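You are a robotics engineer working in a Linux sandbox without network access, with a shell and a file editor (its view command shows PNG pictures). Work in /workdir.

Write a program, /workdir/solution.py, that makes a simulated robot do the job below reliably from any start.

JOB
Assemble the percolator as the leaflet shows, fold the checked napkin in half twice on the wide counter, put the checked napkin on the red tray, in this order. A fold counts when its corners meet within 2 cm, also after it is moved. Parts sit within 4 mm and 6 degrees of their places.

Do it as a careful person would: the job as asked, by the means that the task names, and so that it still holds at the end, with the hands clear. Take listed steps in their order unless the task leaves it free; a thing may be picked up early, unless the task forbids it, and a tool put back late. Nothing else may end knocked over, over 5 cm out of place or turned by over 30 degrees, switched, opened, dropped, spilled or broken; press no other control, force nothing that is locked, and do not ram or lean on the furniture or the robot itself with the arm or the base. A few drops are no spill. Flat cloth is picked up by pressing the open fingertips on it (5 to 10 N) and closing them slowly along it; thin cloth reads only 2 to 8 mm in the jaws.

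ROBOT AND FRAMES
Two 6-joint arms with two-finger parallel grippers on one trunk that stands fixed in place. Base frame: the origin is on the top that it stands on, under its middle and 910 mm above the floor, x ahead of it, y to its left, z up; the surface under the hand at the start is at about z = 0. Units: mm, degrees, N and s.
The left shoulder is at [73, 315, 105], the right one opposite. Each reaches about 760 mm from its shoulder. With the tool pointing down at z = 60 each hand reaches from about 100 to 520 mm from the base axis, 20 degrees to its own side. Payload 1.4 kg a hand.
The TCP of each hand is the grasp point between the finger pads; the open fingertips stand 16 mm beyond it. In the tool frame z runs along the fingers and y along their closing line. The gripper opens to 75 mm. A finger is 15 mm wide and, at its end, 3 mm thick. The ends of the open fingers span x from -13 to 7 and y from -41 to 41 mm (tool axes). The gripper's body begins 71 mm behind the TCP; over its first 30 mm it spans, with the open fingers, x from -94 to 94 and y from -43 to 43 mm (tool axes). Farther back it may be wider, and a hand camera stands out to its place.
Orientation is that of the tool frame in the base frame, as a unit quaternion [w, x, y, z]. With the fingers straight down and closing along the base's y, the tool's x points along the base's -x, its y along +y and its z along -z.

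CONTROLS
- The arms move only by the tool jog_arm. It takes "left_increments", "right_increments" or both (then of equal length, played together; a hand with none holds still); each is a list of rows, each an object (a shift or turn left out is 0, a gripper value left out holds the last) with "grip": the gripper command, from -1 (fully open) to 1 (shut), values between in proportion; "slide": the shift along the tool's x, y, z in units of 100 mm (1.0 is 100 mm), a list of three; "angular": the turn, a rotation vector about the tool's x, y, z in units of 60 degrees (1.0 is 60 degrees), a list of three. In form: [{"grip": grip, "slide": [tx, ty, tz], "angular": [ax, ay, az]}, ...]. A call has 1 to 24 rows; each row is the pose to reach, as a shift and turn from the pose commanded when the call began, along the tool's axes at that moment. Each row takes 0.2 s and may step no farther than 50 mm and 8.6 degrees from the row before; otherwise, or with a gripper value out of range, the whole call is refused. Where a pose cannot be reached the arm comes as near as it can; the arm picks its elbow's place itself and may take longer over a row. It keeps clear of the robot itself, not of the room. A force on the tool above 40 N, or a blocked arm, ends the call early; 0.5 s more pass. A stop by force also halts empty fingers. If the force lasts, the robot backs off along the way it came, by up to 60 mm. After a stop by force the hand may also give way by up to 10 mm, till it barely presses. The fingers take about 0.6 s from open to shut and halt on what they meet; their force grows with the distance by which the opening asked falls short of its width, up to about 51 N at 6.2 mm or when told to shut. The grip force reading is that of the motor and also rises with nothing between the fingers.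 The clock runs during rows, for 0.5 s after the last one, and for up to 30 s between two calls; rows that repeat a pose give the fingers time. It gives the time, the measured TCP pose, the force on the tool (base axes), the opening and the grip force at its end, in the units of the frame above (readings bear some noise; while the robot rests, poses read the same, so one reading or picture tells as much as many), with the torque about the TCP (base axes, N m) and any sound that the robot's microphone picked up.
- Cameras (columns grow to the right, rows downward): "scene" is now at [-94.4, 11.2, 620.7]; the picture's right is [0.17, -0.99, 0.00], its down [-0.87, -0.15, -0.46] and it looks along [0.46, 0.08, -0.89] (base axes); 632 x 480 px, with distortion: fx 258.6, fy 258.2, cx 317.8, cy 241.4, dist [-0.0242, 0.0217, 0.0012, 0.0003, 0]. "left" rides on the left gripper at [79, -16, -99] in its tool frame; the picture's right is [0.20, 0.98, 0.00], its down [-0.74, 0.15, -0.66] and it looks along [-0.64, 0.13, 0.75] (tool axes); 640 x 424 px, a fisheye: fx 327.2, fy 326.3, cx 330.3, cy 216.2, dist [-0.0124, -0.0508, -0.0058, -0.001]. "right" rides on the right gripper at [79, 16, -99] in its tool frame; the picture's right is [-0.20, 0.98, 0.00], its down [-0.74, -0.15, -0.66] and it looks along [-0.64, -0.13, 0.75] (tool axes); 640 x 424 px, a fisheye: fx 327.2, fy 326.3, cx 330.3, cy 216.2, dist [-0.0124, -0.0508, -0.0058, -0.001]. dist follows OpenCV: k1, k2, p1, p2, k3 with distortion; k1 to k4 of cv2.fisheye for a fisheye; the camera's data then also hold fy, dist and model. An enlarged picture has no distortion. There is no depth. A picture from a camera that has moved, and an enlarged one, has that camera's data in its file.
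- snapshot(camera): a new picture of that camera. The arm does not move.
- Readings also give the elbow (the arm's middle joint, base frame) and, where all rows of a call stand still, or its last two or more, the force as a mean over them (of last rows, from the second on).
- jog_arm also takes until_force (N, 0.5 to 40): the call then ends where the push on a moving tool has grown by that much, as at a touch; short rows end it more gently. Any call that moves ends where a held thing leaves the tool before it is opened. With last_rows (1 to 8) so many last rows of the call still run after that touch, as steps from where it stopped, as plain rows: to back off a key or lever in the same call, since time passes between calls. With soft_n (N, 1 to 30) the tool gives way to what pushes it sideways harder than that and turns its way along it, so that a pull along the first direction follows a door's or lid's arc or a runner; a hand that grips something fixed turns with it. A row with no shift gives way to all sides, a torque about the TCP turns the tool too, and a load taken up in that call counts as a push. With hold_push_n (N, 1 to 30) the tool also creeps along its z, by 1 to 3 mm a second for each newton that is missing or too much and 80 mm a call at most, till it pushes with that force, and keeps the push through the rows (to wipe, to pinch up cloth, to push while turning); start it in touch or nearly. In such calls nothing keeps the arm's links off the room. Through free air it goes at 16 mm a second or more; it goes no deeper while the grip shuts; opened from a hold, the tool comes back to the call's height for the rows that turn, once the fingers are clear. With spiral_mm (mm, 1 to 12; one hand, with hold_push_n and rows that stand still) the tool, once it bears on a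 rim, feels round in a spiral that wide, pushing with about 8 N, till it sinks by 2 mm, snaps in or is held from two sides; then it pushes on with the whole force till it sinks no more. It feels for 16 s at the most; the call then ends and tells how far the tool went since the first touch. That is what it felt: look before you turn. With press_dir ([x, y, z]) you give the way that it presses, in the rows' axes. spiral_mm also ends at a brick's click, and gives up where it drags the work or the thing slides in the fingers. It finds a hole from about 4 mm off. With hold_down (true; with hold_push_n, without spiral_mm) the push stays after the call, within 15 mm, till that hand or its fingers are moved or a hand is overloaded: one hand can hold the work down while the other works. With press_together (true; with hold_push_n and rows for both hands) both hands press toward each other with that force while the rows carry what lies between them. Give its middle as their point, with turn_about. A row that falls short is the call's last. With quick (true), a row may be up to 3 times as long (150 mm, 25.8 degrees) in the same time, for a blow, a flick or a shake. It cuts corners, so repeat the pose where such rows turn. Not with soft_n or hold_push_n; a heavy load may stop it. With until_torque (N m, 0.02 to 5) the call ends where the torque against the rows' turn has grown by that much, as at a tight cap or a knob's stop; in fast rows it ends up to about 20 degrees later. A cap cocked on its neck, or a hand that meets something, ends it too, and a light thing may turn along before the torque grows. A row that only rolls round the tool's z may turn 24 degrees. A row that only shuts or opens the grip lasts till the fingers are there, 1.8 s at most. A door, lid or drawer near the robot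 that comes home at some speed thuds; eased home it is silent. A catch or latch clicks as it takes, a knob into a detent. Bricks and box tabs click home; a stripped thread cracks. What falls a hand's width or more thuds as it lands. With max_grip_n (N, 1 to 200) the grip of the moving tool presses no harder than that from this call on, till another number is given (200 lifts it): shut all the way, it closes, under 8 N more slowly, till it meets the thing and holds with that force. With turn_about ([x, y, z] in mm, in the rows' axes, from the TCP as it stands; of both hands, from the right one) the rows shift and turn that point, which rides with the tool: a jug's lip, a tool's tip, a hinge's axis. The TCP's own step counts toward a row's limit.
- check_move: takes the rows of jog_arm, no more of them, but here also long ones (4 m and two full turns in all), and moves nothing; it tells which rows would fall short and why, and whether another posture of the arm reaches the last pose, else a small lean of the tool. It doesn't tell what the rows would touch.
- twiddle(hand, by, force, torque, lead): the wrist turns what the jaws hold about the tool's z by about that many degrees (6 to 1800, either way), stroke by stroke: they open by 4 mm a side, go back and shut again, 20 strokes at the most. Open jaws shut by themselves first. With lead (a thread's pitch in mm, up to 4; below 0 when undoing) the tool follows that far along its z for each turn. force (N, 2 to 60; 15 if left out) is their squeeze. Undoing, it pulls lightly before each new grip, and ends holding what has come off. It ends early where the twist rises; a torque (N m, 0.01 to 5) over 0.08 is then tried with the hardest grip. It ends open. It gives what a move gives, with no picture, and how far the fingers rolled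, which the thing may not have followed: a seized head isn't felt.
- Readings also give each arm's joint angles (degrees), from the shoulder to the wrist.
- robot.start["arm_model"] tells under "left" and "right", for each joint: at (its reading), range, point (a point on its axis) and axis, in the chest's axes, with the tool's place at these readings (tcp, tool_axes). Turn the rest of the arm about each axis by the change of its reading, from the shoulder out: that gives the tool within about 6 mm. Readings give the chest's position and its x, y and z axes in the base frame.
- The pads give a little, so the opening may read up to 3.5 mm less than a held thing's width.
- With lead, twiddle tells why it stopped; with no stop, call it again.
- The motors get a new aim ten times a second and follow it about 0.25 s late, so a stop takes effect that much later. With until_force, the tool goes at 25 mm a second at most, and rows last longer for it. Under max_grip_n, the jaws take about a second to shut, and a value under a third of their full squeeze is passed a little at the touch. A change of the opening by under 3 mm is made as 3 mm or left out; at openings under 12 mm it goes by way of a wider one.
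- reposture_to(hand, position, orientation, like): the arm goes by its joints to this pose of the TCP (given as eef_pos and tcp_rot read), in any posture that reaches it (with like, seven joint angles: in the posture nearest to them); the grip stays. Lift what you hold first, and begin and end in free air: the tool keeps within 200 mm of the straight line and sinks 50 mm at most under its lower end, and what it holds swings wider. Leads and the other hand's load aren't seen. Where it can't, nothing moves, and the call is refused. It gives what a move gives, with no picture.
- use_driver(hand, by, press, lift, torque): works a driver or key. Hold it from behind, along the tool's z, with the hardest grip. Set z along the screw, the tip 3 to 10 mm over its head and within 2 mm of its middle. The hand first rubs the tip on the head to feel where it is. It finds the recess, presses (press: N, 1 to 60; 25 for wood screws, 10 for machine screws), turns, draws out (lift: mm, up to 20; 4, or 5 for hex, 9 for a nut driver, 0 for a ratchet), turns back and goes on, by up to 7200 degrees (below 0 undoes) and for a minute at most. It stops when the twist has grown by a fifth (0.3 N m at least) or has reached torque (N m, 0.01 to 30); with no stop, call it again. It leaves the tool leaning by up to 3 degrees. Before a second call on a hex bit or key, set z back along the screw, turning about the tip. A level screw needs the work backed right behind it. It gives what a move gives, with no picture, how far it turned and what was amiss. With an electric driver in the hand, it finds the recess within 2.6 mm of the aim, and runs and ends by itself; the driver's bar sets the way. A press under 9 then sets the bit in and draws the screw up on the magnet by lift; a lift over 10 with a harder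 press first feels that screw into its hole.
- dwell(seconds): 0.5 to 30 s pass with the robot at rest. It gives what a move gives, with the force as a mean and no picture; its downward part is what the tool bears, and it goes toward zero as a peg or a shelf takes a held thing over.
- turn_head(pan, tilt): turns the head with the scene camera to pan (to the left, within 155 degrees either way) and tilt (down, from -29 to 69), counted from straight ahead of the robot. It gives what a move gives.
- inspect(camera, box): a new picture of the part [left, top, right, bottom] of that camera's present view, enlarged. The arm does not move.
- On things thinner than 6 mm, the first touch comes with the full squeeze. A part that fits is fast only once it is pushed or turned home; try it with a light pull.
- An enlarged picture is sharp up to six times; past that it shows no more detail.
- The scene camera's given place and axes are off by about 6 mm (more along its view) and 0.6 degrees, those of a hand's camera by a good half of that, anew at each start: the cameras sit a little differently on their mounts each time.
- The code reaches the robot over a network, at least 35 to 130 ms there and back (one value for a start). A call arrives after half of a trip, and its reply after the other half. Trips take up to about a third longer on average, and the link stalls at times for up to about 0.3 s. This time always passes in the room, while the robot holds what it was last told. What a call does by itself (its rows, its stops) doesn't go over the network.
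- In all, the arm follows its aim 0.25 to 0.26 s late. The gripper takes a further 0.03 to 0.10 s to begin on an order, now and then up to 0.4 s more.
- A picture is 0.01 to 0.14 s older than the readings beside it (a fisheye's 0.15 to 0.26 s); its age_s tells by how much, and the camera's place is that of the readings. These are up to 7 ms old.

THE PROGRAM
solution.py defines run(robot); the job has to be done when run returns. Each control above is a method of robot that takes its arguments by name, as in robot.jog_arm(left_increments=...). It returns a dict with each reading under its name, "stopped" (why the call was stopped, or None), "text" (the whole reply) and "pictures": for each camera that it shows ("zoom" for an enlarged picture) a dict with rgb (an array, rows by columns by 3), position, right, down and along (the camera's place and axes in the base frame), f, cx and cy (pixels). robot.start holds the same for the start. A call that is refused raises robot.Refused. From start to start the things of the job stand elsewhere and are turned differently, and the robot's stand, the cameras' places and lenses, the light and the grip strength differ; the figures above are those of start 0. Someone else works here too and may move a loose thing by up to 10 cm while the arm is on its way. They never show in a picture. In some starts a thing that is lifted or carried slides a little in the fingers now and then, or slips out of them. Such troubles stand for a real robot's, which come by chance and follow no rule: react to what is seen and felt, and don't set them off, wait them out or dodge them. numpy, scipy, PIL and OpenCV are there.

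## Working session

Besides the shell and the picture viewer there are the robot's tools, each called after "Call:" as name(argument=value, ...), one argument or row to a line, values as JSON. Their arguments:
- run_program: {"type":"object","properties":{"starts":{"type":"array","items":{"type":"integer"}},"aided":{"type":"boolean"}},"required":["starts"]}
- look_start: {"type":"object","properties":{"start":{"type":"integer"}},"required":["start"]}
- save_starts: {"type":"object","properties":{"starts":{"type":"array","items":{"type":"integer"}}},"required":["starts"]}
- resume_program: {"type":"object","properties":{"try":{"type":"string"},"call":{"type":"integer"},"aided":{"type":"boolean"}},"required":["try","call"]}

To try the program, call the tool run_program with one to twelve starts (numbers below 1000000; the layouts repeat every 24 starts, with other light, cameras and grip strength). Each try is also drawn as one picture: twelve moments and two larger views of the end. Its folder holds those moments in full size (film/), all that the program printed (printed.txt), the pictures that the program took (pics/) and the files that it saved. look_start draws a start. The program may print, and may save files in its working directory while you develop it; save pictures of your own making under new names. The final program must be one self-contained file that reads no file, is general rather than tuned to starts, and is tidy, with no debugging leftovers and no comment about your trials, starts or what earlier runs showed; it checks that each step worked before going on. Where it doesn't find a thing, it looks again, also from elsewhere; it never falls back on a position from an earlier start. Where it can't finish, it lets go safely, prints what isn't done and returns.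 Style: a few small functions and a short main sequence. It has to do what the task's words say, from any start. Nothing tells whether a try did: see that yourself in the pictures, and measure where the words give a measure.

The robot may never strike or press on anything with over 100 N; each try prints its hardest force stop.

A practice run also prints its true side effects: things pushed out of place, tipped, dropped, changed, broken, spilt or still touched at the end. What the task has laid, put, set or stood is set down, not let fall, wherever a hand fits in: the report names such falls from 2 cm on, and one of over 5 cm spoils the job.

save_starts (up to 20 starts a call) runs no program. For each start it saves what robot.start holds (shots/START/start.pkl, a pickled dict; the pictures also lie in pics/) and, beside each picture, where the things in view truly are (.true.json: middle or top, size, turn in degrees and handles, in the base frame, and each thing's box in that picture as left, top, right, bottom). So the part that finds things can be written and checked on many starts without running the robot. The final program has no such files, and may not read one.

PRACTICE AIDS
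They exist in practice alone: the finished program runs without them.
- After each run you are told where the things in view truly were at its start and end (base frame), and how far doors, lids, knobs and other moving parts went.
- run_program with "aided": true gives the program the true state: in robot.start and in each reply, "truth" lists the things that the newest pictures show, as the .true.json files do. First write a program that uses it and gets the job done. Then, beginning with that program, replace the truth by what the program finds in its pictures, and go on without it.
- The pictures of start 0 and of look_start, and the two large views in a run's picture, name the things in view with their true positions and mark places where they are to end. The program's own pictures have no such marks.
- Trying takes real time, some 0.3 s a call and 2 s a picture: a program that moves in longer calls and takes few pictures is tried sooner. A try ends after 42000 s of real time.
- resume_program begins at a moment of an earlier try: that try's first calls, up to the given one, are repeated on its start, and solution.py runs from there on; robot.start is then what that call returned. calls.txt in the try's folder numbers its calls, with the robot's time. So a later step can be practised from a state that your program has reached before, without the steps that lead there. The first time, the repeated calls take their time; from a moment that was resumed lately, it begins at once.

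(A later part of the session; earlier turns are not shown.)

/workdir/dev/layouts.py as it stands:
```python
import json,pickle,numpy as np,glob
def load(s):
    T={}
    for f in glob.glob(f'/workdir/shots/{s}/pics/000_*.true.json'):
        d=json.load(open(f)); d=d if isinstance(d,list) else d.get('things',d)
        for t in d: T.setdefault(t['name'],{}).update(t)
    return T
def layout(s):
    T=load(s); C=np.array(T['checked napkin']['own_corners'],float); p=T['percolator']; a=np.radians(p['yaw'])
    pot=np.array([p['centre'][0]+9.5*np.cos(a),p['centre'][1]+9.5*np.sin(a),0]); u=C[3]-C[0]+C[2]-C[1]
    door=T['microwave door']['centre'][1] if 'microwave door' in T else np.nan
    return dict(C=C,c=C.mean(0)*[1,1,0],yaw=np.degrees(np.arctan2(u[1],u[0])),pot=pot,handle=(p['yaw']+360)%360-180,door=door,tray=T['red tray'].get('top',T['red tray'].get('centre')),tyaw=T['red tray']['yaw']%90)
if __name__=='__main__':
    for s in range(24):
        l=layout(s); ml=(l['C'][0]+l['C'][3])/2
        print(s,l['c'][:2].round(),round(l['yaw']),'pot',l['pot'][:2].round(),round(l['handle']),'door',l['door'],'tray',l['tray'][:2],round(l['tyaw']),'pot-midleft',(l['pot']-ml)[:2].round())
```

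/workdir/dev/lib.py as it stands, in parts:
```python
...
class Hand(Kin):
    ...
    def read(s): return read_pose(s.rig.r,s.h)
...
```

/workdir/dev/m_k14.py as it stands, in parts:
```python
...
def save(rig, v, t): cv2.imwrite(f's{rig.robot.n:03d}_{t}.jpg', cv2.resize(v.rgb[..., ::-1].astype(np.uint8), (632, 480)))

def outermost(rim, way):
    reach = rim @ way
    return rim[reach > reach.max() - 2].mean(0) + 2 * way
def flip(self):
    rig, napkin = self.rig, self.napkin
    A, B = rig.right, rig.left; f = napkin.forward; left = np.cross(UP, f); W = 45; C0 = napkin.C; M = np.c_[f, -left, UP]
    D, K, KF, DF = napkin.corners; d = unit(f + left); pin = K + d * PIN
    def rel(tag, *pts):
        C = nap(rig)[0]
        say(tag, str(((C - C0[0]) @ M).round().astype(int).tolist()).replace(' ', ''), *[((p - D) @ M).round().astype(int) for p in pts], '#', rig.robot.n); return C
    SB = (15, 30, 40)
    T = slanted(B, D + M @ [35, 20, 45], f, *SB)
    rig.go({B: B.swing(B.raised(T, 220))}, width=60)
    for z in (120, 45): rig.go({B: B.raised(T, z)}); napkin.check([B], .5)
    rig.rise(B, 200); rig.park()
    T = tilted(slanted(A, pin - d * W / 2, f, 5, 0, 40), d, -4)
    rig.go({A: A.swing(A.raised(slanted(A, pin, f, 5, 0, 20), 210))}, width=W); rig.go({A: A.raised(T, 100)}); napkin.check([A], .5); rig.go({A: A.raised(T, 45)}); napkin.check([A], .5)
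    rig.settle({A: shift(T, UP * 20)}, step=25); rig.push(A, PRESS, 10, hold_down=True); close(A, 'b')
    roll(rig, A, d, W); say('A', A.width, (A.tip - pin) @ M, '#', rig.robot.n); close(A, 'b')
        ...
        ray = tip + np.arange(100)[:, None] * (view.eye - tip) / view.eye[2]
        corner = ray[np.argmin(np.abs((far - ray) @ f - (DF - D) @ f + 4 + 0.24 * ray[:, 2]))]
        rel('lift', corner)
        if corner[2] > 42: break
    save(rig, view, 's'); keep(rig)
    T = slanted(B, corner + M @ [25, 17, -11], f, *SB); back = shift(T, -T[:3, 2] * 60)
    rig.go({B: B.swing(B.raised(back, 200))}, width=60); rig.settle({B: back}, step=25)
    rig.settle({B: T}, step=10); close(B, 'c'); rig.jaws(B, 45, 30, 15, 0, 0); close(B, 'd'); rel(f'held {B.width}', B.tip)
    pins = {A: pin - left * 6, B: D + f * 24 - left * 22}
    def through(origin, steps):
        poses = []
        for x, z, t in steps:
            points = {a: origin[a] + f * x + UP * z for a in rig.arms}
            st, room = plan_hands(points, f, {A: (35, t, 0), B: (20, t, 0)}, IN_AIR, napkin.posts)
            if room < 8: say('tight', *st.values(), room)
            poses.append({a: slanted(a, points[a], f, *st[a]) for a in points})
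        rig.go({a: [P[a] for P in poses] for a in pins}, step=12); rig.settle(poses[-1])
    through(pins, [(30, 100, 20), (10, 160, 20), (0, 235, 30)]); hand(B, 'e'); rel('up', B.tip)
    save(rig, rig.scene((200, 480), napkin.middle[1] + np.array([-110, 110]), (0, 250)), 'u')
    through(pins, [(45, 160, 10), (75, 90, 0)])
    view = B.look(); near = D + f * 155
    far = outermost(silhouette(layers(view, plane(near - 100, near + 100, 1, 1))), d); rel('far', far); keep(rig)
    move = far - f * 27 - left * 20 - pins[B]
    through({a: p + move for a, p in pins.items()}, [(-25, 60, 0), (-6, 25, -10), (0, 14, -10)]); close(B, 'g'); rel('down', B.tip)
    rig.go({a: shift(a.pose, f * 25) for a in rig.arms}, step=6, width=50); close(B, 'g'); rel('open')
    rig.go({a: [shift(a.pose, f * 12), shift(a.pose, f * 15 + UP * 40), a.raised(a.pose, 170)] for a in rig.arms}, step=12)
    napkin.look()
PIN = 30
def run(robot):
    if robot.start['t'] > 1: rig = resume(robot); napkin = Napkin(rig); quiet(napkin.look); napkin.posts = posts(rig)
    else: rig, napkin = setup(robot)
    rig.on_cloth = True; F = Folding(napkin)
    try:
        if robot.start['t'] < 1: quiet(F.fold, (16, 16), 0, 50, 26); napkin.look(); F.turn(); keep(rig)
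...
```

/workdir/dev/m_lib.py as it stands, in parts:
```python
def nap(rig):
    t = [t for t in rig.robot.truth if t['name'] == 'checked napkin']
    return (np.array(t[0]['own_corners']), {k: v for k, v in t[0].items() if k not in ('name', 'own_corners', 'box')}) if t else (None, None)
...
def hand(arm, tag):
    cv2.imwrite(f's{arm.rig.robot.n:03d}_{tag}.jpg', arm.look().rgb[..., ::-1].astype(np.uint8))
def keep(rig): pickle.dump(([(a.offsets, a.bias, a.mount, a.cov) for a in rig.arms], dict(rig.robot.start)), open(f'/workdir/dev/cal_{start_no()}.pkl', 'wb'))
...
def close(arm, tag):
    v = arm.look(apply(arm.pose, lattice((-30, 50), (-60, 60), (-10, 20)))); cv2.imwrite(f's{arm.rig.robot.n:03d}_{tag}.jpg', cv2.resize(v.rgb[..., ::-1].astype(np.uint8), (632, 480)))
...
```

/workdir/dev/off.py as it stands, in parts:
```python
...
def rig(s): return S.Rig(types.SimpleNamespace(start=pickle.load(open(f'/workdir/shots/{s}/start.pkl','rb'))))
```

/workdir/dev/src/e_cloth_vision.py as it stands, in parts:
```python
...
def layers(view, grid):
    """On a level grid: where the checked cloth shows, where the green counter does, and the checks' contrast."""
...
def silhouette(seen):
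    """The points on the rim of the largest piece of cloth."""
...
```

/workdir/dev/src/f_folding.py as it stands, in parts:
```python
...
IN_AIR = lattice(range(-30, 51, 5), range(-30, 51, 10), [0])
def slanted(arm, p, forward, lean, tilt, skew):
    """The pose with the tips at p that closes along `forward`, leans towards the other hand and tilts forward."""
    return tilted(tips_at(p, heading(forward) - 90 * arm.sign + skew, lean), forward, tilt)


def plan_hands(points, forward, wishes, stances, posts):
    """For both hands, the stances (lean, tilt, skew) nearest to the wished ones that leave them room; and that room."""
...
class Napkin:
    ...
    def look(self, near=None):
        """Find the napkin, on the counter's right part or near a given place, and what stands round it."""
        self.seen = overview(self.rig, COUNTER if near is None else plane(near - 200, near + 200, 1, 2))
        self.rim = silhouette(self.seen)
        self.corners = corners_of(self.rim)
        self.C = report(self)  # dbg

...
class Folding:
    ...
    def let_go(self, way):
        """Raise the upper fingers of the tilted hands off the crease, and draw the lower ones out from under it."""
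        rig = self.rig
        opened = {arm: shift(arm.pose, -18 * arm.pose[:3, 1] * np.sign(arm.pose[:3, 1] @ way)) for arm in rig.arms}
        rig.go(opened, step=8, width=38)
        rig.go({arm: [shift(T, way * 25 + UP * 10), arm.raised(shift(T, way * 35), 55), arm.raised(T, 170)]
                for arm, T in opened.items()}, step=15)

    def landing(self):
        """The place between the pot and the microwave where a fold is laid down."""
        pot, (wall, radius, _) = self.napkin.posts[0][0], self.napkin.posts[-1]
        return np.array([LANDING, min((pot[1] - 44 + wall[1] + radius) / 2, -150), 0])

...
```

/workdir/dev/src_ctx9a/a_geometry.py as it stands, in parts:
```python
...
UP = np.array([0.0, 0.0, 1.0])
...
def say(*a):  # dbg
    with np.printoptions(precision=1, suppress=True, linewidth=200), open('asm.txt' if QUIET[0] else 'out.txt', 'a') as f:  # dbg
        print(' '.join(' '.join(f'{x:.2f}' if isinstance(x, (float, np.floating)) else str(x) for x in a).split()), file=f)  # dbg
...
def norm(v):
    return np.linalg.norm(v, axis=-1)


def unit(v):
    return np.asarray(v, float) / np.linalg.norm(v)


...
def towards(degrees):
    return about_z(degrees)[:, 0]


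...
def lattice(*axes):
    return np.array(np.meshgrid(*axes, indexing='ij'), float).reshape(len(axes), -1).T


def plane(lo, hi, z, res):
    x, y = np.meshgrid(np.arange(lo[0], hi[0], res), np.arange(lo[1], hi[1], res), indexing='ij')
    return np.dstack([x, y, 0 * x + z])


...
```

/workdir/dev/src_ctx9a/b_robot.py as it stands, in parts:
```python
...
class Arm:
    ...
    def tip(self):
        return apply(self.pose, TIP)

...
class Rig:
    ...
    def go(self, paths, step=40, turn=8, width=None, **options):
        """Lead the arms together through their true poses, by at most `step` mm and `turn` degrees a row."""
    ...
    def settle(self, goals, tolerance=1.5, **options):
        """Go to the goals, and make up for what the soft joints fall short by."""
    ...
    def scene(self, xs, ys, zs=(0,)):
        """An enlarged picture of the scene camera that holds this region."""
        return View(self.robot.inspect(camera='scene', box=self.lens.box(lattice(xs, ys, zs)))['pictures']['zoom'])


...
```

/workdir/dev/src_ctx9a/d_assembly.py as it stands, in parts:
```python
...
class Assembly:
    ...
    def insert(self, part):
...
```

```bash
cd /workdir && cat dev/src/e_cloth_vision.py dev/src/f_folding.py dev/src/z_main.py; cat lg.sh; ./lg.sh runs/084*
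```

```text
# ---------------------------------------------------------------- seeing the napkin

Layers = namedtuple('Layers', 'grid cloth counter checks')


def disk(radius):
    return cv2.getStructuringElement(cv2.MORPH_ELLIPSE, (2 * round(radius) + 1,) * 2)


def layers(view, grid):
    """On a level grid: where the checked cloth shows, where the green counter does, and the checks' contrast."""
    res = grid[1, 0, 0] - grid[0, 0, 0]
    image = view.top_down(grid)
    seen = np.isfinite(image).all(-1)
    r, g, b = np.moveaxis(np.nan_to_num(image) + 4, -1, 0)
    counter, yellow = (r < 0.7 * g) & (b < 1.1 * g) & seen, (g - b) / (g + b)
    dots = (yellow > 0.2) & (r > 0.9 * g) & (r < 1.7 * g) & (g > 50) & seen
    level = blur(g * dots, 20 / res) / (blur(dots, 20 / res) + 1e-6)
    cloth = (cv2.dilate(dots.astype(np.uint8), disk(12 / res)) > 0) & ~counter & (g > 0.7 * level) & seen
    share = blur(cloth, 12 / res) + 1e-6
    checks = (yellow - blur(yellow * cloth, 12 / res) / share) * cloth
    return Layers(grid, cloth, counter, checks / np.sqrt(blur(checks ** 2, 12 / res) / share + 1e-3))


COUNTER = plane((90, -480), (640, 90), 1, 2)


def overview(rig, grid):
    """The layers as the scene camera shows them, with the hands out of its way."""
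    rig.park()
    view = rig.scene(grid[[0, -1], 0, 0], grid[0, [0, -1], 1])
    cv2.imwrite(f's{rig.robot.n:03d}_look.jpg', cv2.resize(view.rgb[..., ::-1].astype(np.uint8), (632, 480)))  # dbg
    return layers(view, grid)


def calibrate(arm, reference, sigma=0.5):
    """Match the hand camera's picture of the napkin to the scene camera's, and learn the arm's errors from it."""
    view, move = arm.look(), np.zeros(6)
    start, H = view.pose, arm.sensitivity(view.eye)
    prior = np.linalg.inv(H @ (arm.cov + DRIFT) @ H.T + np.diag([1, 1, 1, .005, .005, .005]) ** 2)
    for scale in np.repeat((7, 4, 2, 1), 5):
        seen, rays = layers(view, reference.grid), reference.grid - view.eye
        known, both = (seen.cloth | seen.counter) & (reference.cloth | reference.counter), seen.cloth & reference.cloth
        terms = [(3 * seen.cloth, 3 * reference.cloth, known), (seen.checks, reference.checks, both)]
        A, b = prior.copy(), -prior @ move
        for mine, theirs, mask in terms[:2 if scale <= 2 else 1]:
            mine, theirs = (blur(image * mask, scale) / (blur(mask, scale) + 1e-3) for image in (mine, theirs))
            (gx, gy), error, d = np.array(np.gradient((mine + theirs) / 2, 2))[:, mask], (mine - theirs)[mask], rays[mask]
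            slope = np.c_[gx, gy, -(gx * d[:, 0] + gy * d[:, 1]) / d[:, 2]]
            J = np.c_[slope, np.cross(d, slope)]
            weighted = J.T * 0.5 / scale ** 2 / ((norm(d) / 200) ** 2 + 0.5) / (1 + (error / 0.7) ** 2)
            A, b = A + weighted @ J, b + weighted @ error
        move = move + np.linalg.solve(A, b)
        view.pose = nudge(start, move)
    match = np.corrcoef(seen.checks[both], reference.checks[both])[0, 1] if both.sum() > 200 else 0
    fits = match > 0.65 or match > 0.25 and np.mean((seen.cloth == reference.cloth)[known]) > 0.9
    if not fits or match < .6: say('cal', arm.side[0], (move * [1, 1, 1, 57, 57, 57]).round(), match, np.mean((seen.cloth == reference.cloth)[known]))  # dbg
    if fits:
        arm.learn(start[:3, 3], move, np.array([1, 1, 1, .01, .01, .01]) * sigma)
    return fits


def warm_up(rig):
    """Learn the left arm's errors from two looks at the napkin."""
    arm = rig.left
    for hand in rig.arms:
        rig.rise(hand, 200)
    reference = overview(rig, COUNTER)
    poses = [tips_at(p, arm.bearing(p) + roll, 10) for p, roll in (([300, -60, 0], 15), ([330, -20, 0], -15))]
    rig.go({arm: arm.swing(arm.raised(poses[0], 260))}, width=75)
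    for T in poses:
        rig.go({arm: arm.raised(T, 170)})
        if not arm.mount.any():
            arm.find_mount()
        calibrate(arm, reference)
    rig.rise(arm, 250)


def silhouette(seen):
    """The points on the rim of the largest piece of cloth."""
    mask = cv2.morphologyEx(seen.cloth.astype(np.uint8), cv2.MORPH_OPEN, disk(1))
    rims = cv2.findContours(mask, cv2.RETR_EXTERNAL, cv2.CHAIN_APPROX_NONE)[0]
    rim = max(rims, key=cv2.contourArea, default=[])
    if len(rim) < 150:
        raise Trouble('the napkin is not in sight')
    return seen.grid[rim[:, 0, 1], rim[:, 0, 0]] * FLAT


def corners_of(rim):
    """The near left, near right, far right and far left corner of a roughly oblong rim."""
    box = np.c_[cv2.boxPoints(cv2.minAreaRect(rim[:, :2].astype(np.float32))), np.zeros(4)]
    yaw, corners = (heading(box[1] - box[0]) + 45) % 90 - 45, []
    for angle in (135, 225, 315, 45):
        reach = rim @ towards(yaw + angle)
        corners.append(rim[reach > reach.max() - 2].mean(0) + 2 * towards(yaw + angle))
    return np.array(corners)


MAST = np.array([40.0, 0.0, 0.0])


def obstacles(rig):
    """Posts (place, radius, top) that stand for the pot, its knob, handle and spout, the mast and the microwave."""
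    pot, view = find_pot(rig, LID)
    ways = circle([0, 0, 0], 1, 72)
    ring = view.top_down(np.array([pot + r * ways + UP * z for r, z in ((55, 100), (65, 100), (75, 95), (75, 80))])) + 4
    black = (ring.max(-1) < 0.6 * np.nanmedian(ring.max(-1))) & (ring[..., 0] > 0.5 * ring[..., 1])
    handle = ways[np.argmax(black.mean(0) + 0.2 * ways @ unit(pot - view.eye))]
    grid = plane((200, -700), (600, -350), 0, 2)
    red, green, _ = np.moveaxis(np.nan_to_num(rig.scene((200, 600), (-700, -350)).top_down(grid)), -1, 0)
    level = np.log(blur(np.maximum(green - red, 0), 1) + 8)
    front = grid[0, 3 + np.clip(level[:, 6:] - level[:, :-6], 0, 1).mean(0).argmax(), 1]
    return [(pot, 44, 118), (pot, 10, 150), (pot + 65 * handle, 15, 110), (pot - 50 * handle, 10, 118),
            (MAST, 30, 600), (np.array([330, front + 45 - 5000, 0]), 5000, 300)]


# ---------------------------------------------------------------- handling the napkin

PRESS, OPENING = 9, 60  # the force of the fingertips on the cloth, and the opening that a pinch begins with
LEVEL = -1  # the tilt at which both fingers bear about alike once they press
LANDING = 275  # x of the fingertips when they have laid a fold down
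ON_CLOTH = lattice(range(-30, 46, 5), [LEVEL], [0])
IN_AIR = lattice(range(-30, 51, 5), range(-30, 51, 10), [0])


def slanted(arm, p, forward, lean, tilt, skew):
    """The pose with the tips at p that closes along `forward`, leans towards the other hand and tilts forward."""
    return tilted(tips_at(p, heading(forward) - 90 * arm.sign + skew, lean), forward, tilt)


def plan_hands(points, forward, wishes, stances, posts):
    """For both hands, the stances (lean, tilt, skew) nearest to the wished ones that leave them room; and that room."""
    rooms, bodies, costs = [], [], []
    for arm, p in points.items():
        room, body = zip(*(arm.clearance(slanted(arm, p, forward, *stance), posts) for stance in stances))
        rooms.append(np.array(room))
        bodies.append(np.array(body))
        costs.append(np.sum(((stances - wishes[arm]) / [20, 15, 12]) ** 2, 1) + 0.5 * np.maximum(15 - rooms[-1], 0))
    a, b = bodies[0][:, None, :, None], bodies[1][:, None]
    apart = np.min(norm(a[..., :3] - b[..., :3]) - a[..., 3] - b[..., 3], (2, 3)) - 40
    i, j = np.unravel_index(np.argmin(costs[0][:, None] + costs[1] + 0.5 * np.maximum(30 - apart, 0)), apart.shape)
    return dict(zip(points, stances[[i, j]])), min(rooms[0][i], rooms[1][j], apart[i, j])


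def motion(centre, move, angle):
    """A level motion that turns things about the centre and shifts them."""
    return rigid(about_z(angle), centre + move) @ rigid(p=-centre)


class Napkin:
    """Where the napkin lies, and the ways of sliding it."""

    def __init__(self, rig):
        self.rig = rig
        self.posts = self.seen = self.rim = self.corners = None

    def look(self, near=None):
        """Find the napkin, on the counter's right part or near a given place, and what stands round it."""
        self.seen = overview(self.rig, COUNTER if near is None else plane(near - 200, near + 200, 1, 2))
        self.rim = silhouette(self.seen)
        self.corners = corners_of(self.rim)
        self.C = report(self)  # dbg

    @property
    def middle(self):
        return self.corners.mean(0)

    @property
    def forward(self):
        near_left, near_right, far_right, far_left = self.corners
        return unit(far_left - near_left + far_right - near_right)

    @property
    def sides(self):
        """The napkin's lengths away from the robot and across."""
        edges = norm(self.corners - np.roll(self.corners, 1, 0))
        return np.array([edges[::2].mean(), edges[1::2].mean()])

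    def edge(self, p, way):
        """The point where the napkin ends, going that way from p."""
        offsets = self.rim - p
        reach = offsets[np.abs(offsets @ np.cross(way, UP)) < 25] @ way
        return p + way * np.median(reach[reach > 0])

    def check(self, arms, sigma):
        if not all(calibrate(arm, self.seen, sigma) for arm in arms):
            raise Trouble('the napkin is not where it was seen')

    def approach(self, arm, p, yaws, motions, width):
        """Press the open fingers on the cloth at p, in the pose that leaves the hand most room during the motions."""
        rig, poses = self.rig, [tips_at(p, yaw, lean) for yaw in yaws for lean in (0, -15, 15, -30, 30)]
        rooms = [min(arm.clearance(M @ T, self.posts)[0] for M in [rigid(p=UP * 30), *motions]) for T in poses]
        best = np.argmax(np.minimum(rooms, 20) - [60 * T[2, 2] - 0.02 * arm.solve(T)[1] for T in poses])
        say('  approach', arm.side, p[:2], yaws[best // 5], best % 5, rooms[best])  # dbg
        if rooms[best] < -10:
            raise Trouble('there is no room for the hand')
        rig.go({arm: arm.swing(arm.raised(poses[best], 210))}, width=width)
        rig.go({arm: arm.raised(poses[best], 110)})
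        self.check([arm], 3)
        rig.go({arm: arm.raised(poses[best], 55)}, step=25)
        rig.settle({arm: shift(poses[best], UP * 22)}, 2, step=25)
        rig.push(arm, PRESS, 10)

    def slide(self, arm, p, motions, yaws=np.arange(0, 360, 15)):
        """Press on the cloth at p and take it through the motions; its layers keep their places on each other."""
        self.approach(arm, p, yaws, [np.eye(4), *motions[::-3]], 75)
        arm.log = []  # dbg
        first = arm.pose
        for M in [*motions, motions[-1]]:
            self.rig.level([arm], PRESS)
            step = motion(arm.tip, (apply(M @ first, TIP) - arm.tip) * FLAT, np.degrees(gap(arm.pose, M @ first)[5]))
            self.rig.go({arm: step @ arm.pose}, 12, 5, hold_push_n=PRESS, press_dir=downward(arm), hold_down=True)
        say('  slid', (gap(first, arm.pose) * [1, 1, 1, 57, 57, 57])[[0, 1, 5]].round(), len(arm.log))  # dbg
        self.rig.go({arm: shift(arm.pose, UP * 45)}, step=15)
        self.rig.rise(arm, 200)


class Folding:
    """Folds the napkin by pinching it up along its middle with both hands and laying it down doubled."""

    def __init__(self, napkin):
        self.rig, self.napkin = napkin.rig, napkin

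    def grips(self, insets, ahead):
        """The points near the middle of the left and right edge at which the hands pinch."""
        napkin = self.napkin
        across = unit([1, -1, -1, 1] @ napkin.corners)
        middle = napkin.middle + napkin.forward * ahead
        return {arm: napkin.edge(middle, across * arm.sign) - across * arm.sign * inset
                for arm, inset in zip(self.rig.arms, insets)}

    def route(self, grips, forward, stances, steps):
        """The hands' poses at each step (ahead, height, tilt) from the grip points, each planned from the one before."""
        paths = {arm: [] for arm in grips}
        for ahead, height, tilt in steps:
            points = {arm: p + forward * ahead + UP * height for arm, p in grips.items()}
            wishes = {arm: (stances[arm][0], tilt, 0) for arm in grips}
            stances, room = plan_hands(points, forward, wishes, IN_AIR, self.napkin.posts)
            if room < 8: say('  tight', ahead, height, *stances.values(), room)  # dbg
            for arm in grips:
                paths[arm].append(slanted(arm, points[arm], forward, *stances[arm]))
        return paths

    def descend(self, grips, stances, opening):
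        """Bring the open hands just over the grip points, checking on the way that they see the napkin where it was."""
        rig, forward = self.rig, self.napkin.forward
        paths = self.route(grips, forward, stances, [(0, 80, 0), (0, 130, 0), (0, 240, 30)])
        low = {arm: slanted(arm, grips[arm], forward, *stances[arm]) for arm in grips}
        rig.go({arm: arm.swing(path[2]) for arm, path in paths.items()}, width=75)
        rig.go({arm: path[1] for arm, path in paths.items()})
        for arm in grips:
            if not arm.mount.any():
                arm.find_mount()
        self.napkin.check(grips, 0.5)
        rig.go({arm: [paths[arm][0], shift(low[arm], UP * 30)] for arm in grips}, step=25, width=opening)
        self.napkin.check(grips, 0.5)
        rig.settle({arm: shift(T, UP * 10) for arm, T in low.items()}, 1.2, step=25)
        return low

    def pinch(self, opening, press_till):
        """Press the fingertips on the cloth, gather a ridge between them, and shut them on it."""
        rig, arms = self.rig, self.rig.arms
        for arm in arms:
            arm.log = []  # dbg
            rig.push(arm, PRESS, 8, hold_down=True)
        for width in range(opening - 12, max(press_till, 12) - 1, -12):
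            rig.level(arms, PRESS)
            for arm in arms: arm.log.append(0)  # dbg
            rig.jog(dict.fromkeys(arms, [jog_row(np.eye(4), width + more) for more in (8, 4, 0, 0)]),
                    hold_push_n=PRESS, press_dir=downward(*arms), hold_down=True)
        say('level', *[str(a.log).replace(',', '') for a in arms]); [close(a, 'o') for a in arms]  # dbg
        if press_till:
            for arm in arms:
                rig.push(arm, 1, 10)
        options = {} if press_till else dict(hold_push_n=PRESS, press_dir=downward(*arms))
        while not rig.jog(dict.fromkeys(arms, [jog_row(np.eye(4), 0)] * 3), **options):
            pass
        say('pinch', *[arm.width for arm in arms])  # dbg
        if min(arm.width for arm in arms) < 1:
            raise Trouble('the fingers catch no cloth')

    def let_go(self, way):
        """Raise the upper fingers of the tilted hands off the crease, and draw the lower ones out from under it."""
        rig = self.rig
        opened = {arm: shift(arm.pose, -18 * arm.pose[:3, 1] * np.sign(arm.pose[:3, 1] @ way)) for arm in rig.arms}
        rig.go(opened, step=8, width=38)
        rig.go({arm: [shift(T, way * 25 + UP * 10), arm.raised(shift(T, way * 35), 55), arm.raised(T, 170)]
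                for arm, T in opened.items()}, step=15)

    def landing(self):
        """The place between the pot and the microwave where a fold is laid down."""
        pot, (wall, radius, _) = self.napkin.posts[0][0], self.napkin.posts[-1]
        return np.array([LANDING, min((pot[1] - 44 + wall[1] + radius) / 2, -150), 0])

    def fold(self, insets, ahead, opening, press_till, way=-1, stretch=8):
        rig, napkin = self.rig, self.napkin
        grips, forward, hang = self.grips(insets, ahead), napkin.forward, napkin.sides[0] / 2 - 10
        stances, room = plan_hands(grips, forward, dict.fromkeys(grips, (0, LEVEL, 0)), ON_CLOTH, napkin.posts)
        say('stances', *stances.values(), room)  # dbg
        low = self.descend(grips, stances, opening)
        self.pinch(opening, press_till)
        apart = {arm: np.cross(UP, forward) * arm.sign * stretch / 2 for arm in grips}
        grips = {arm: p + apart[arm] for arm, p in grips.items()}
        rig.go({arm: shift(T, UP * 55 + apart[arm]) for arm, T in low.items()}, step=15)
        tent(napkin)  # dbg
        rig.go(self.route(grips, forward, stances, [(0, 70, 0), (0, 110, 10), (0, hang + 20, 20 - 10 * way)]), step=15)
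        half = norm(np.subtract(*grips.values())) / 2
        ends = {arm: self.landing() + [115 * (way > 0), arm.sign * half, 0] for arm in grips}
        steps = [(hang + 45, hang + 20, 40), (hang + 25, hang, 40), (hang - 20, hang - 20, 40), (hang - 60, hang - 52, 40), (10, 20, 45), (0, 13, 45)]
        if way > 0:
            steps = [(-hang - 30, hang + 20, 10), (-hang - 15, hang, 0), (25 - hang, hang - 20, 0), (62 - hang, hang - 52, -10), (-10, 20, -30), (0, 13, -30)]
        paths = self.route(ends, towards(0), stances, steps)
        rig.go({arm: path[0] for arm, path in paths.items()}, step=15)
        hung(napkin)  # dbg
        rig.go({arm: path[1:] for arm, path in paths.items()}, step=15)
        laid(napkin)  # dbg
        self.let_go(towards(0) * way)

    def turn(self):
        """Turn the doubled napkin to the left till its long sides point away from the robot."""
        napkin = self.napkin
        for _ in range(5):
            length, width = napkin.sides
            angle, move = 96 * (length < width) - heading(napkin.forward), self.landing() + [145, 0, 0] - napkin.middle
            say('turn', angle, move)  # dbg
            if abs(angle) < 10 and norm(move) < 40:
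                return
            napkin.slide(self.rig.right, napkin.middle,
                         [motion(napkin.middle, move * f, angle * f) for f in np.linspace(0.1, 1, 10)], np.array([0, 180]) - angle + 90)
            napkin.look()
        raise Trouble('the napkin does not turn')


# ---------------------------------------------------------------- the job

def run(robot):
    robot = Log(robot)  # dbg
    rig = Rig(robot)
    napkin = Napkin(rig)
    folding = Folding(napkin)
    try:
        warm_up(rig)
        Assembly(rig).run()
        keep(rig)  # dbg
        napkin.look()
        napkin.posts = obstacles(rig)
        rig.on_cloth = True
        folding.fold((16, 16), 0, 50, 26)
        napkin.look()
        folding.turn()
        keep(rig)  # dbg
        folding.fold((42, 26), 10, 50, 26)
        napkin.look()
        keep(rig)  # dbg
        Delivery(napkin).run()
    except Trouble as trouble:
        QUIET[0] = 0; say('FAILED', trouble)
#!/bin/bash
for d in "$@"; do echo "= ${d#runs/}"; grep -v -E "${V:-^mount|left the tool|^approach|^slid}" $d/out.txt | sed -e 's/NOTE None ..//; s/ out of reach, approached as far as the arm can: row [0-9]* (row [0-9]*//; s/ (1 is at the shoulder)//' | uniq -w 34 | cut -c1-130; done
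= 084_start101
A 2.10 [3.6 7.4 2.4] # 21
lift [[-7,10,41],[326,4,0],[328,7,1],[1,24,49]] [-3 10 34] # 26
lift [[-4,9,48],[326,4,0],[328,7,1],[5,21,57]] [-3 8 44] # 28
left hand: the arm would meet the other arm; short by 16.0 mm and 2.0 degrees)']
held 1.8 [[-2,10,49],[326,4,0],[328,7,1],[6,22,58]] [22 24 30] # 37
up [[12,1,256],[122,-39,0],[126,-38,1],[8,14,263]] [ 24 21 235] # 40
far [[100,3,115],[122,-39,0],[125,-37,0],[101,16,122]] [127 -29 0] # 46
down [[103,-24,43],[122,-39,0],[125,-37,1],[104,-10,48]] [99 -9 13] # 50
open [[122,-25,27],[117,-40,0],[121,-38,1],[137,-15,30]] # 52
look [ 355. -168.] 10 [171. 164.] gaps 45 40 17 5 57 53 [[18,-3],[-24,12],[-20,9],[25,-18]] z 40 # 55
```

```bash
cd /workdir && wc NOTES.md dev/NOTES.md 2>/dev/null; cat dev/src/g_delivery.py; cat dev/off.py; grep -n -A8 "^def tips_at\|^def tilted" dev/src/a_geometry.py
```

```text
   63  1996 11705 NOTES.md
   63  1996 11705 total
# ---------------------------------------------------------------- the way to the tray

HALF = 90  # half the side of the twice folded napkin
POSES = np.stack(np.meshgrid(np.arange(100, 410, 10), np.arange(-340, 300, 10), np.arange(20, 230, 6), indexing='ij'), -1)
STEPS = lattice(*[(-1, 0, 1)] * 3).astype(int)


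def square_room(poses, posts):
    """The room between the posts and the folded napkin at the poses (x, y, heading)."""
    room = np.inf
    for place, radius, _ in posts:
        d = (place[0] - poses[..., 0] + 1j * (place[1] - poses[..., 1])) * np.exp(-1j * np.radians(poses[..., 2]))
        dx, dy = np.abs(d.real) - HALF, np.abs(d.imag) - HALF
        room = np.minimum(room, np.hypot(np.maximum(dx, 0), np.maximum(dy, 0)) + np.minimum(np.maximum(dx, dy), 0) - radius)
    return room


def tightness(room):
    return 1 + (np.maximum(25 - room, 0) / 8) ** 2


def pull_cost(poses, tray, posts, base):
    """How bad it is to pull the napkin straight ahead from these poses on to the tray."""
    angle, places = np.radians(poses[..., 2]), poses * FLAT
    ways = np.stack([np.cos(angle), np.sin(angle), 0 * angle], -1)
    ahead, aside = np.sum((tray[:3, 3] - places) * ways, -1), np.cross(ways, tray[:3, 3] - places)[..., 2]
    rooms = [square_room(poses + ways * ahead[..., None] * f, posts) for f in np.linspace(0, 1, 10)]
    cramped = np.maximum(195 - norm(places + ways * HALF / 2 - base), 0) + np.maximum(15 - off_tray(tray, places + ways * (HALF + 20)), 0)
    return 2 * np.abs(ahead) / 10 * np.mean(tightness(np.array(rooms)), 0) + (aside / 8) ** 2 + cramped + 1e3 * ((ahead < 0) | (poses[..., 2] > 100))


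def plan_lane(pose, tray, posts, base):
    """The poses (x, y, heading) through which the napkin slides to where it is best pulled on to the tray."""
    square = lattice(*[np.linspace(-TRAY_HALF, TRAY_HALF, 9)] * 2, [0])
    rim = [(p, -10, 0) for p in apply(tray, square[np.abs(square).max(1) == TRAY_HALF])]
    costs, stop = tightness(square_room(POSES, posts + rim)), pull_cost(POSES, tray, posts, base)
    to_go, lengths = stop, 0.5 * norm(STEPS)
    for _ in range(90):
        to_go = np.minimum(stop, costs + grey_erosion(to_go, structure=-lengths.reshape(3, 3, 3), mode='nearest'))
    index, path = np.unravel_index(norm(POSES - pose).argmin(), stop.shape), [pose]
    while to_go[index] < stop[index] - 4 * (len(path) == 1):
        options = np.clip(index + STEPS, 0, np.array(stop.shape) - 1)
        index = tuple(options[np.argmin(to_go[tuple(options.T)] + lengths)])
        path.append(POSES[index])
    return uniform_filter1d(np.array(path + path[-1:] * 2, float), 5, axis=0, mode='nearest') if path[1:] else []


class Delivery:
    """Takes the folded napkin to the tray. It stays lying all the way, as its layers would slip if it hung."""

    def __init__(self, napkin):
        self.rig, self.napkin = napkin.rig, napkin
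        self.heading, self.tray = 180, None  # the way that the second crease faces

    def look(self, near):
        """Find the napkin, and which of its sides is the second crease."""
        self.napkin.look(near)
        self.heading += (heading(self.napkin.forward) - self.heading + 45) % 90 - 45

    def stage(self):
        """Slide the napkin round the pot, crease first, till it lies before the tray."""
        rig, napkin = self.rig, self.napkin
        posts = [napkin.posts[0], (MAST, 30, 0), napkin.posts[-1]]
        posts += [(arm.base + [0, y, 0], 50 - abs(y) / 4, 0) for arm in rig.arms for y in (-65, 0, 65)]
        for _ in range(10):
            pose = at_height(napkin.middle, self.heading)
            path = plan_lane(pose, self.tray, posts, rig.left.base)
            if len(path) < 5:
                return
            arm = rig.right if pose[1] < -120 else rig.left
            reach = np.maximum(norm((path - pose) * FLAT) / 170, (path[:, 1] + 170) / 100 * (arm is rig.right))
            path = path[np.maximum.accumulate(reach) < 1]
            say('lane', pose.round(), path[-1].round(), square_room(path, posts).min())  # dbg
            napkin.slide(arm, napkin.middle, [motion(napkin.middle, (step - pose) * FLAT, step[2] - pose[2]) for step in path])
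            self.heading += 0.85 * (path[-1, 2] - pose[2])
            self.look(path[-1] * FLAT)
        raise Trouble('the napkin does not get to the tray')

    def pull(self):
        """Pin the napkin behind its crease, roll the crease up against that finger, and draw it over the tray's rim."""
        rig, napkin, arm, way = self.rig, self.napkin, self.rig.left, towards(self.heading)
        pin = napkin.edge(napkin.middle, way) - way * 42
        move = (self.tray[:3, 3] - napkin.middle) * FLAT
        napkin.approach(arm, pin + way * OPENING / 2, self.heading + np.array([-90, 90]),
                        [rigid(p=way * d + UP * 35) for d in (-30, 50, 130)], OPENING)
        close(arm, 'g')  # dbg
        rows = [jog_row(inv(arm.pose) @ shift(arm.pose, way * (max(width, 8) - OPENING) / 2), width)
                for width in (*range(OPENING, 12, -4), 0, 0, 0)]
        try:
            rig.jog({arm: rows}, hold_push_n=PRESS, press_dir=downward(arm))
        except Trouble:
            rig.jaws(arm, 0, 0)
        say('rolled', arm.width); close(arm, 'g')  # dbg
        if arm.width > 1:
            held = arm.pose
            rig.go({arm: shift(held, UP * 40)}, step=10)
            moves = [way * (move @ way) * f for f in (0.1, 0.3, 0.5, 0.7)] + [move]
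            rig.go({arm: [arm.raised(shift(held, d), 35) for d in moves]}, step=8)
            rig.go({arm: arm.raised(shift(held, move), TRAY_FLOOR + 10)}, step=8)
            shot(rig, 'x'); close(arm, 'g')  # dbg
        rig.jaws(arm, 20, 40, 60)
        rig.rise(arm, 200)
        self.look(self.tray[:3, 3] * FLAT)

    def tidy(self):
        """Slide the napkin clear of the tray's rim."""
        napkin = self.napkin
        for _ in range(3):
            say('tidy', off_tray(self.tray, napkin.rim).max())  # dbg
            if off_tray(self.tray, napkin.rim).max() < -12:
                return
            move = (self.tray[:3, 3] - napkin.middle) * FLAT
            angle = (heading(self.tray[:3, 0]) - self.heading + 45) % 90 - 45
            napkin.slide(self.rig.left, at_height(napkin.middle, TRAY_FLOOR),
                         [motion(napkin.middle, move * f, angle * f) for f in np.linspace(0.2, 1, 5)])
            self.look(self.tray[:3, 3] * FLAT)

    def run(self):
        self.look(self.napkin.middle)
        self.tray = find_tray(self.rig.scene((110, 620), (90, 640), (0, 20)))
        self.stage()
        self.pull()
        self.tidy()


import sys,pickle,types,importlib.util; sys.path.insert(0,'/workdir/dev')
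import numpy as np
from layouts import layout
spec=importlib.util.spec_from_file_location('S','/workdir/solution.py'); S=importlib.util.module_from_spec(spec); spec.loader.exec_module(S)
def rig(s): return S.Rig(types.SimpleNamespace(start=pickle.load(open(f'/workdir/shots/{s}/start.pkl','rb'))))
120:def tips_at(p, yaw, lean=0):
121-    """Tool pose with the fingertips at p, pointing down but leaning towards yaw."""
122-    R = Rotation.from_euler('ZY', [yaw, 180 - lean], degrees=True).as_matrix()
123-    return rigid(R, np.asarray(p, float) - R @ TIP)
124-
125-
126:def tilted(T, way, degrees):
127-    """The tool pose T, turned about its fingertips so that it points more that way."""
128-    R = rotvec(np.cross(way, UP) * np.radians(degrees)) @ T[:3, :3]
129-    return rigid(R, apply(T, TIP) - R @ TIP)
130-
131-
132-# ---------------------------------------------------------------- pictures
133-
134-def sample(image, uv):
```

```bash
cd /workdir && cat > /tmp/t.py <<'E'
import sys; sys.path.insert(0,'/workdir/dev')
from off import *
r=rig(0); A,B=r.right,r.left; f=S.towards(0)
ST=S.lattice(range(-30,51,5),range(-30,81,10),[0])
posts=[(np.array([330,40,0.]),44,118),(np.array([330,40,0.]),10,150),(S.MAST,30,600),(np.array([330,-460-5000,0.]),5000,300)]
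for y in (-230,-150):
  for x,z,t in [(270,235,30),(270,300,40),(240,340,40),(280,340,40),(300,300,30),(360,250,30),(430,190,20),(350,140,40),(305,80,45),(277,13,45),(277,13,60)]:
    P={A:np.array([x,y-63,z],float),B:np.array([x,y+63,z],float)}
    st,room=S.plan_hands(P,f,{A:(35,t,0),B:(15,t,0)},ST,posts if y<-200 else posts[2:3]); print(y,x,z,t,*st.values(),round(room))
E
python3 /tmp/t.py
```

```text
-230 270 235 30 [20. 30.  0.] [30. 30.  0.] 16
-230 270 300 40 [20. 40.  0.] [25. 50.  0.] 32
-230 240 340 40 [15. 50.  0.] [45. 30.  0.] 31
-230 280 340 40 [25. 50.  0.] [35. 50.  0.] 27
-230 300 300 30 [25. 40.  0.] [35. 40.  0.] 42
-230 360 250 30 [20. 30.  0.] [35. 30.  0.] 22
-230 430 190 20 [15. 20.  0.] [35. 30.  0.] 22
-230 350 140 40 [15. 40.  0.] [30. 40.  0.] 21
-230 305 80 45 [15. 40.  0.] [30. 40.  0.] 22
-230 277 13 45 [20. 40.  0.] [25. 40.  0.] 14
-230 277 13 60 [20. 40.  0.] [25. 60.  0.] 14
-150 270 235 30 [35. 30.  0.] [15. 30.  0.] 34
-150 270 300 40 [35. 40.  0.] [20. 40.  0.] 29
-150 240 340 40 [35. 40.  0.] [35. 30.  0.] 29
-150 280 340 40 [35. 40.  0.] [20. 50.  0.] 15
-150 300 300 30 [35. 30.  0.] [20. 40.  0.] 53
-150 360 250 30 [35. 30.  0.] [20. 30.  0.] 54
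-150 430 190 20 [35. 20.  0.] [25. 20.  0.] 58
-150 350 140 40 [35. 40.  0.] [15. 40.  0.] 39
-150 305 80 45 [35. 40.  0.] [15. 40.  0.] 36
-150 277 13 45 [35. 30.  0.] [15. 40.  0.] 35
-150 277 13 60 [20. 40.  0.] [30. 50.  0.] 14
```

```bash
cd /workdir && sed -i 's/IN_AIR = lattice(range(-30, 51, 5), range(-30, 51, 10), \[0\])/IN_AIR = lattice(range(-30, 51, 5), range(-10, 61, 10), [0])/' dev/src/f_folding.py && python3 - <<'E'
s=open('dev/m_k14.py').read()
s=s.replace("SB = (15, 30, 40)","SB = (22, 35, 25)")
a=s.index("    pins = {A: pin"); b=s.index("PIN = 30")
s=s[:a]+'''    pins = {A: pin - left * 6, B: D + f * 24 - left * 22}
    def through(origin, steps, f):
        poses = []
        for x, z, t in steps:
            points = {a: origin[a] + f * x + UP * z for a in rig.arms}
            st, room = plan_hands(points, f, {A: (35, t, 0), B: (15, t, 0)}, IN_AIR, napkin.posts)
            if room < 8: say('tight', *st.values(), room)
            poses.append({a: slanted(a, points[a], f, *st[a]) for a in points})
        rig.go({a: [P[a] for P in poses] for a in pins}, step=12); rig.settle(poses[-1])
    def tips(tag):
        C = nap(rig)[0]; say(tag, *([] if C is None else [str((C - B.tip).round().astype(int).tolist()).replace(' ', '')]), B.tip.round(), '#', rig.robot.n)
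    through(pins, [(30, 100, 20), (20, 160, 20), (20, 235, 30), (10, 300, 40), (0, 345, 50)], f)
    half = norm(pins[A] - pins[B]) / 2; X = towards(0)
    ends = {a: self.landing() + [0, a.sign * half, 0] for a in rig.arms}
    through(ends, [(-40, 345, 50)], X); hand(B, 'e'); tips('up')
    through(ends, [(-20, 325, 50), (25, 305, 40), (65, 273, 40), (150, 190, 30)], X); hand(B, 'e'); keep(rig)
    spot = self.landing(); view = rig.scene(spot[0] + np.array([-110, 110]), spot[1] + np.array([-130, 130])); save(rig, view, 'u')
    rim = silhouette(layers(view, plane(spot - [120, 150, 0], spot + [60, 150, 0], 1, 1)))
    low = {a: outermost(rim, towards(135 * a.sign)) for a in rig.arms}; tips('mid'); say('low', *[p.round() for p in low.values()])
    across = unit(low[B] - low[A]); g = np.cross(across, UP)
    goal = low[B] + g * 25 - across * 18; ends = {B: goal, A: goal - across * 2 * half}
    through(ends, [(90, 150, 40), (40, 80, 40), (10, 25, 45), (0, 13, 45)], g); close(B, 'g'); close(A, 'g'); tips('down')
    self.let_go(-g)
    napkin.look()
'''+s[b:]
open('dev/m_k15.py','w').write(s)
E
python3 dev/build.py dev/m_k15.py; cat tags.py | head -30
```

```text
1461 lines
import cv2,numpy as np,sys,glob
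# tags.py "a b c:0 c:1" size dirs
tags=sys.argv[1].split(); S=int(sys.argv[2]); rows=[]
def g(im): return (255*(im/max(np.percentile(im,99),1)).clip(0,1)**.75).astype(np.uint8)
for d in sys.argv[3:]:
    ims=[]
    for t in tags:
        t,_,i=t.partition(':')
        try: im=cv2.imread(sorted(glob.glob(f'{d}/s*_{t}.jpg'))[int(i or -1)])
        except: im=np.zeros((480,632,3),np.uint8)
        im=im[60:400,130:498] if t=='look' else im[60:440,110:522] if im.shape[0]==480 else im[:,90:550]
        ims.append(cv2.resize(g(im),(S,S*12//13),interpolation=cv2.INTER_AREA))
    r=np.hstack(ims); cv2.putText(r,d[5:],(2,14),0,.5,(0,255,255),1)
    n=-(-len(tags)*S//1950); k=-(-len(tags)//n); r=np.hstack([r,np.zeros((r.shape[0],(k*n-len(tags))*S,3),np.uint8)]); rows+=np.split(r,n,1)
cv2.imwrite('pics/m.png',np.vstack(rows))
```

Call:
resume_program(
  try="083_start101",
  call=80,
  aided=true,
)

```text
start 101: the program ran to its end; ended at 230 s after 66 calls; force stops 0; side effects: none; picture: runs/085_start101/film.png
truly, at the start (base frame, mm): percolator middle [386.0, 98.0, 58.0], turned -168.0 degrees; pump stem middle [278.0, 461.0, 56.0], turned 86.0 degrees; coil spring middle [329.0, 393.0, 12.0], turned 86.0 degrees; coffee strainer middle [263.0, 336.0, 22.0], turned 86.0 degrees; spreader disc middle [394.0, 326.0, 10.0], turned 86.0 degrees; percolator lid middle [395.0, 450.0, 24.0], turned 86.0 degrees; checked napkin middle [353.0, -197.0, 0.0], its own corners [[136.0, -73.0, 1.0], [228.0, -403.0, 1.0], [560.0, -318.0, 1.0], [468.0, 12.0, 1.0]], 100% lying open; red tray top [333.0, 397.0, 4.0], turned 86.0 degrees; red tray middle [333.0, 397.0, 6.0], turned 86.0 degrees; microwave door middle [481.0, -493.0, 144.0], turned to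 0.0 degrees (shut 0.0, open 100.0); microwave time dial middle [236.0, -468.0, 149.0], turned to 0.0 degrees (shut 0.0, open 330.0); microwave stop button middle [258.0, -477.0, 47.0], slid to -0.0 (shut 0.0, open 2.0); orange t-shirt middle [195.0, 794.0, 2.0], its own corners (two of the hem, then the upper outer ends) [[362.0, 1025.0, 2.0], [29.0, 1025.0, 2.0], [-57.0, 679.0, 3.0], [447.0, 679.0, 3.0]], the middle of its top edge [195.0, 591.0, 2.0], 100% lying open; microwave start button middle [214.0, -477.0, 47.0], slid to -0.0 (shut 0.0, open 2.0); microwave turntable middle [472.0, -663.0, 49.0], turned to 0.0 degrees (shut 0.0, open 90.0); splint basket middle [630.0, 680.0, 43.0], turned -180.0 degrees
truly, at the end (base frame, mm): percolator middle [386.0, 98.0, 58.0], turned -168.0 degrees; pump stem middle [278.0, 461.0, 56.0], turned 86.0 degrees; coil spring middle [329.0, 393.0, 12.0], turned 86.0 degrees; coffee strainer middle [263.0, 336.0, 22.0], turned 86.0 degrees; spreader disc middle [394.0, 326.0, 10.0], turned 86.0 degrees; percolator lid middle [395.0, 450.0, 24.0], turned 86.0 degrees; checked napkin middle [355.0, -224.0, 17.0], its own corners [[264.0, -143.0, 4.0], [258.0, -152.0, 1.0], [298.0, -200.0, 1.0], [365.0, -171.0, 10.0]], 20% lying open; red tray top [333.0, 397.0, 4.0], turned 86.0 degrees; microwave time dial middle [236.0, -468.0, 149.0], turned to 0.0 degrees (shut 0.0, open 330.0); microwave door middle [481.0, -493.0, 144.0], turned to 0.0 degrees (shut 0.0, open 100.0); microwave stop button middle [258.0, -477.0, 47.0], slid to -0.0 (shut 0.0, open 2.0); microwave start button middle [214.0, -477.0, 47.0], slid to -0.0 (shut 0.0, open 2.0); glass dish middle [425.0, -678.0, 296.0], turned 180.0 degrees; red tray middle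 [333.0, 397.0, 6.0], turned 86.0 degrees
truly, parts that move: microwave door turns from 0 (shut) to 100 (open) degrees: 0 at the start, 0 to 0 on the way, 0 at the end; microwave time dial turns from 0 (shut) to 330 (open) degrees: 0 at the start, 0 to 0 on the way, 0 at the end; microwave stop button slides from 0 (shut) to 2 (open) mm: -0 at the start, -0 to -0 on the way, -0 at the end; microwave start button slides from 0 (shut) to 2 (open) mm: -0 at the start, -0 to -0 on the way, -0 at the end; microwave turntable turns from 0 (shut) to 90 (open) degrees: 0 at the start, 0 to 0 on the way, 0 at the end; toaster cancel button slides from 0 (shut) to 2 (open) mm: -0 at the start, -0 to -0 on the way, -0 at the end
```

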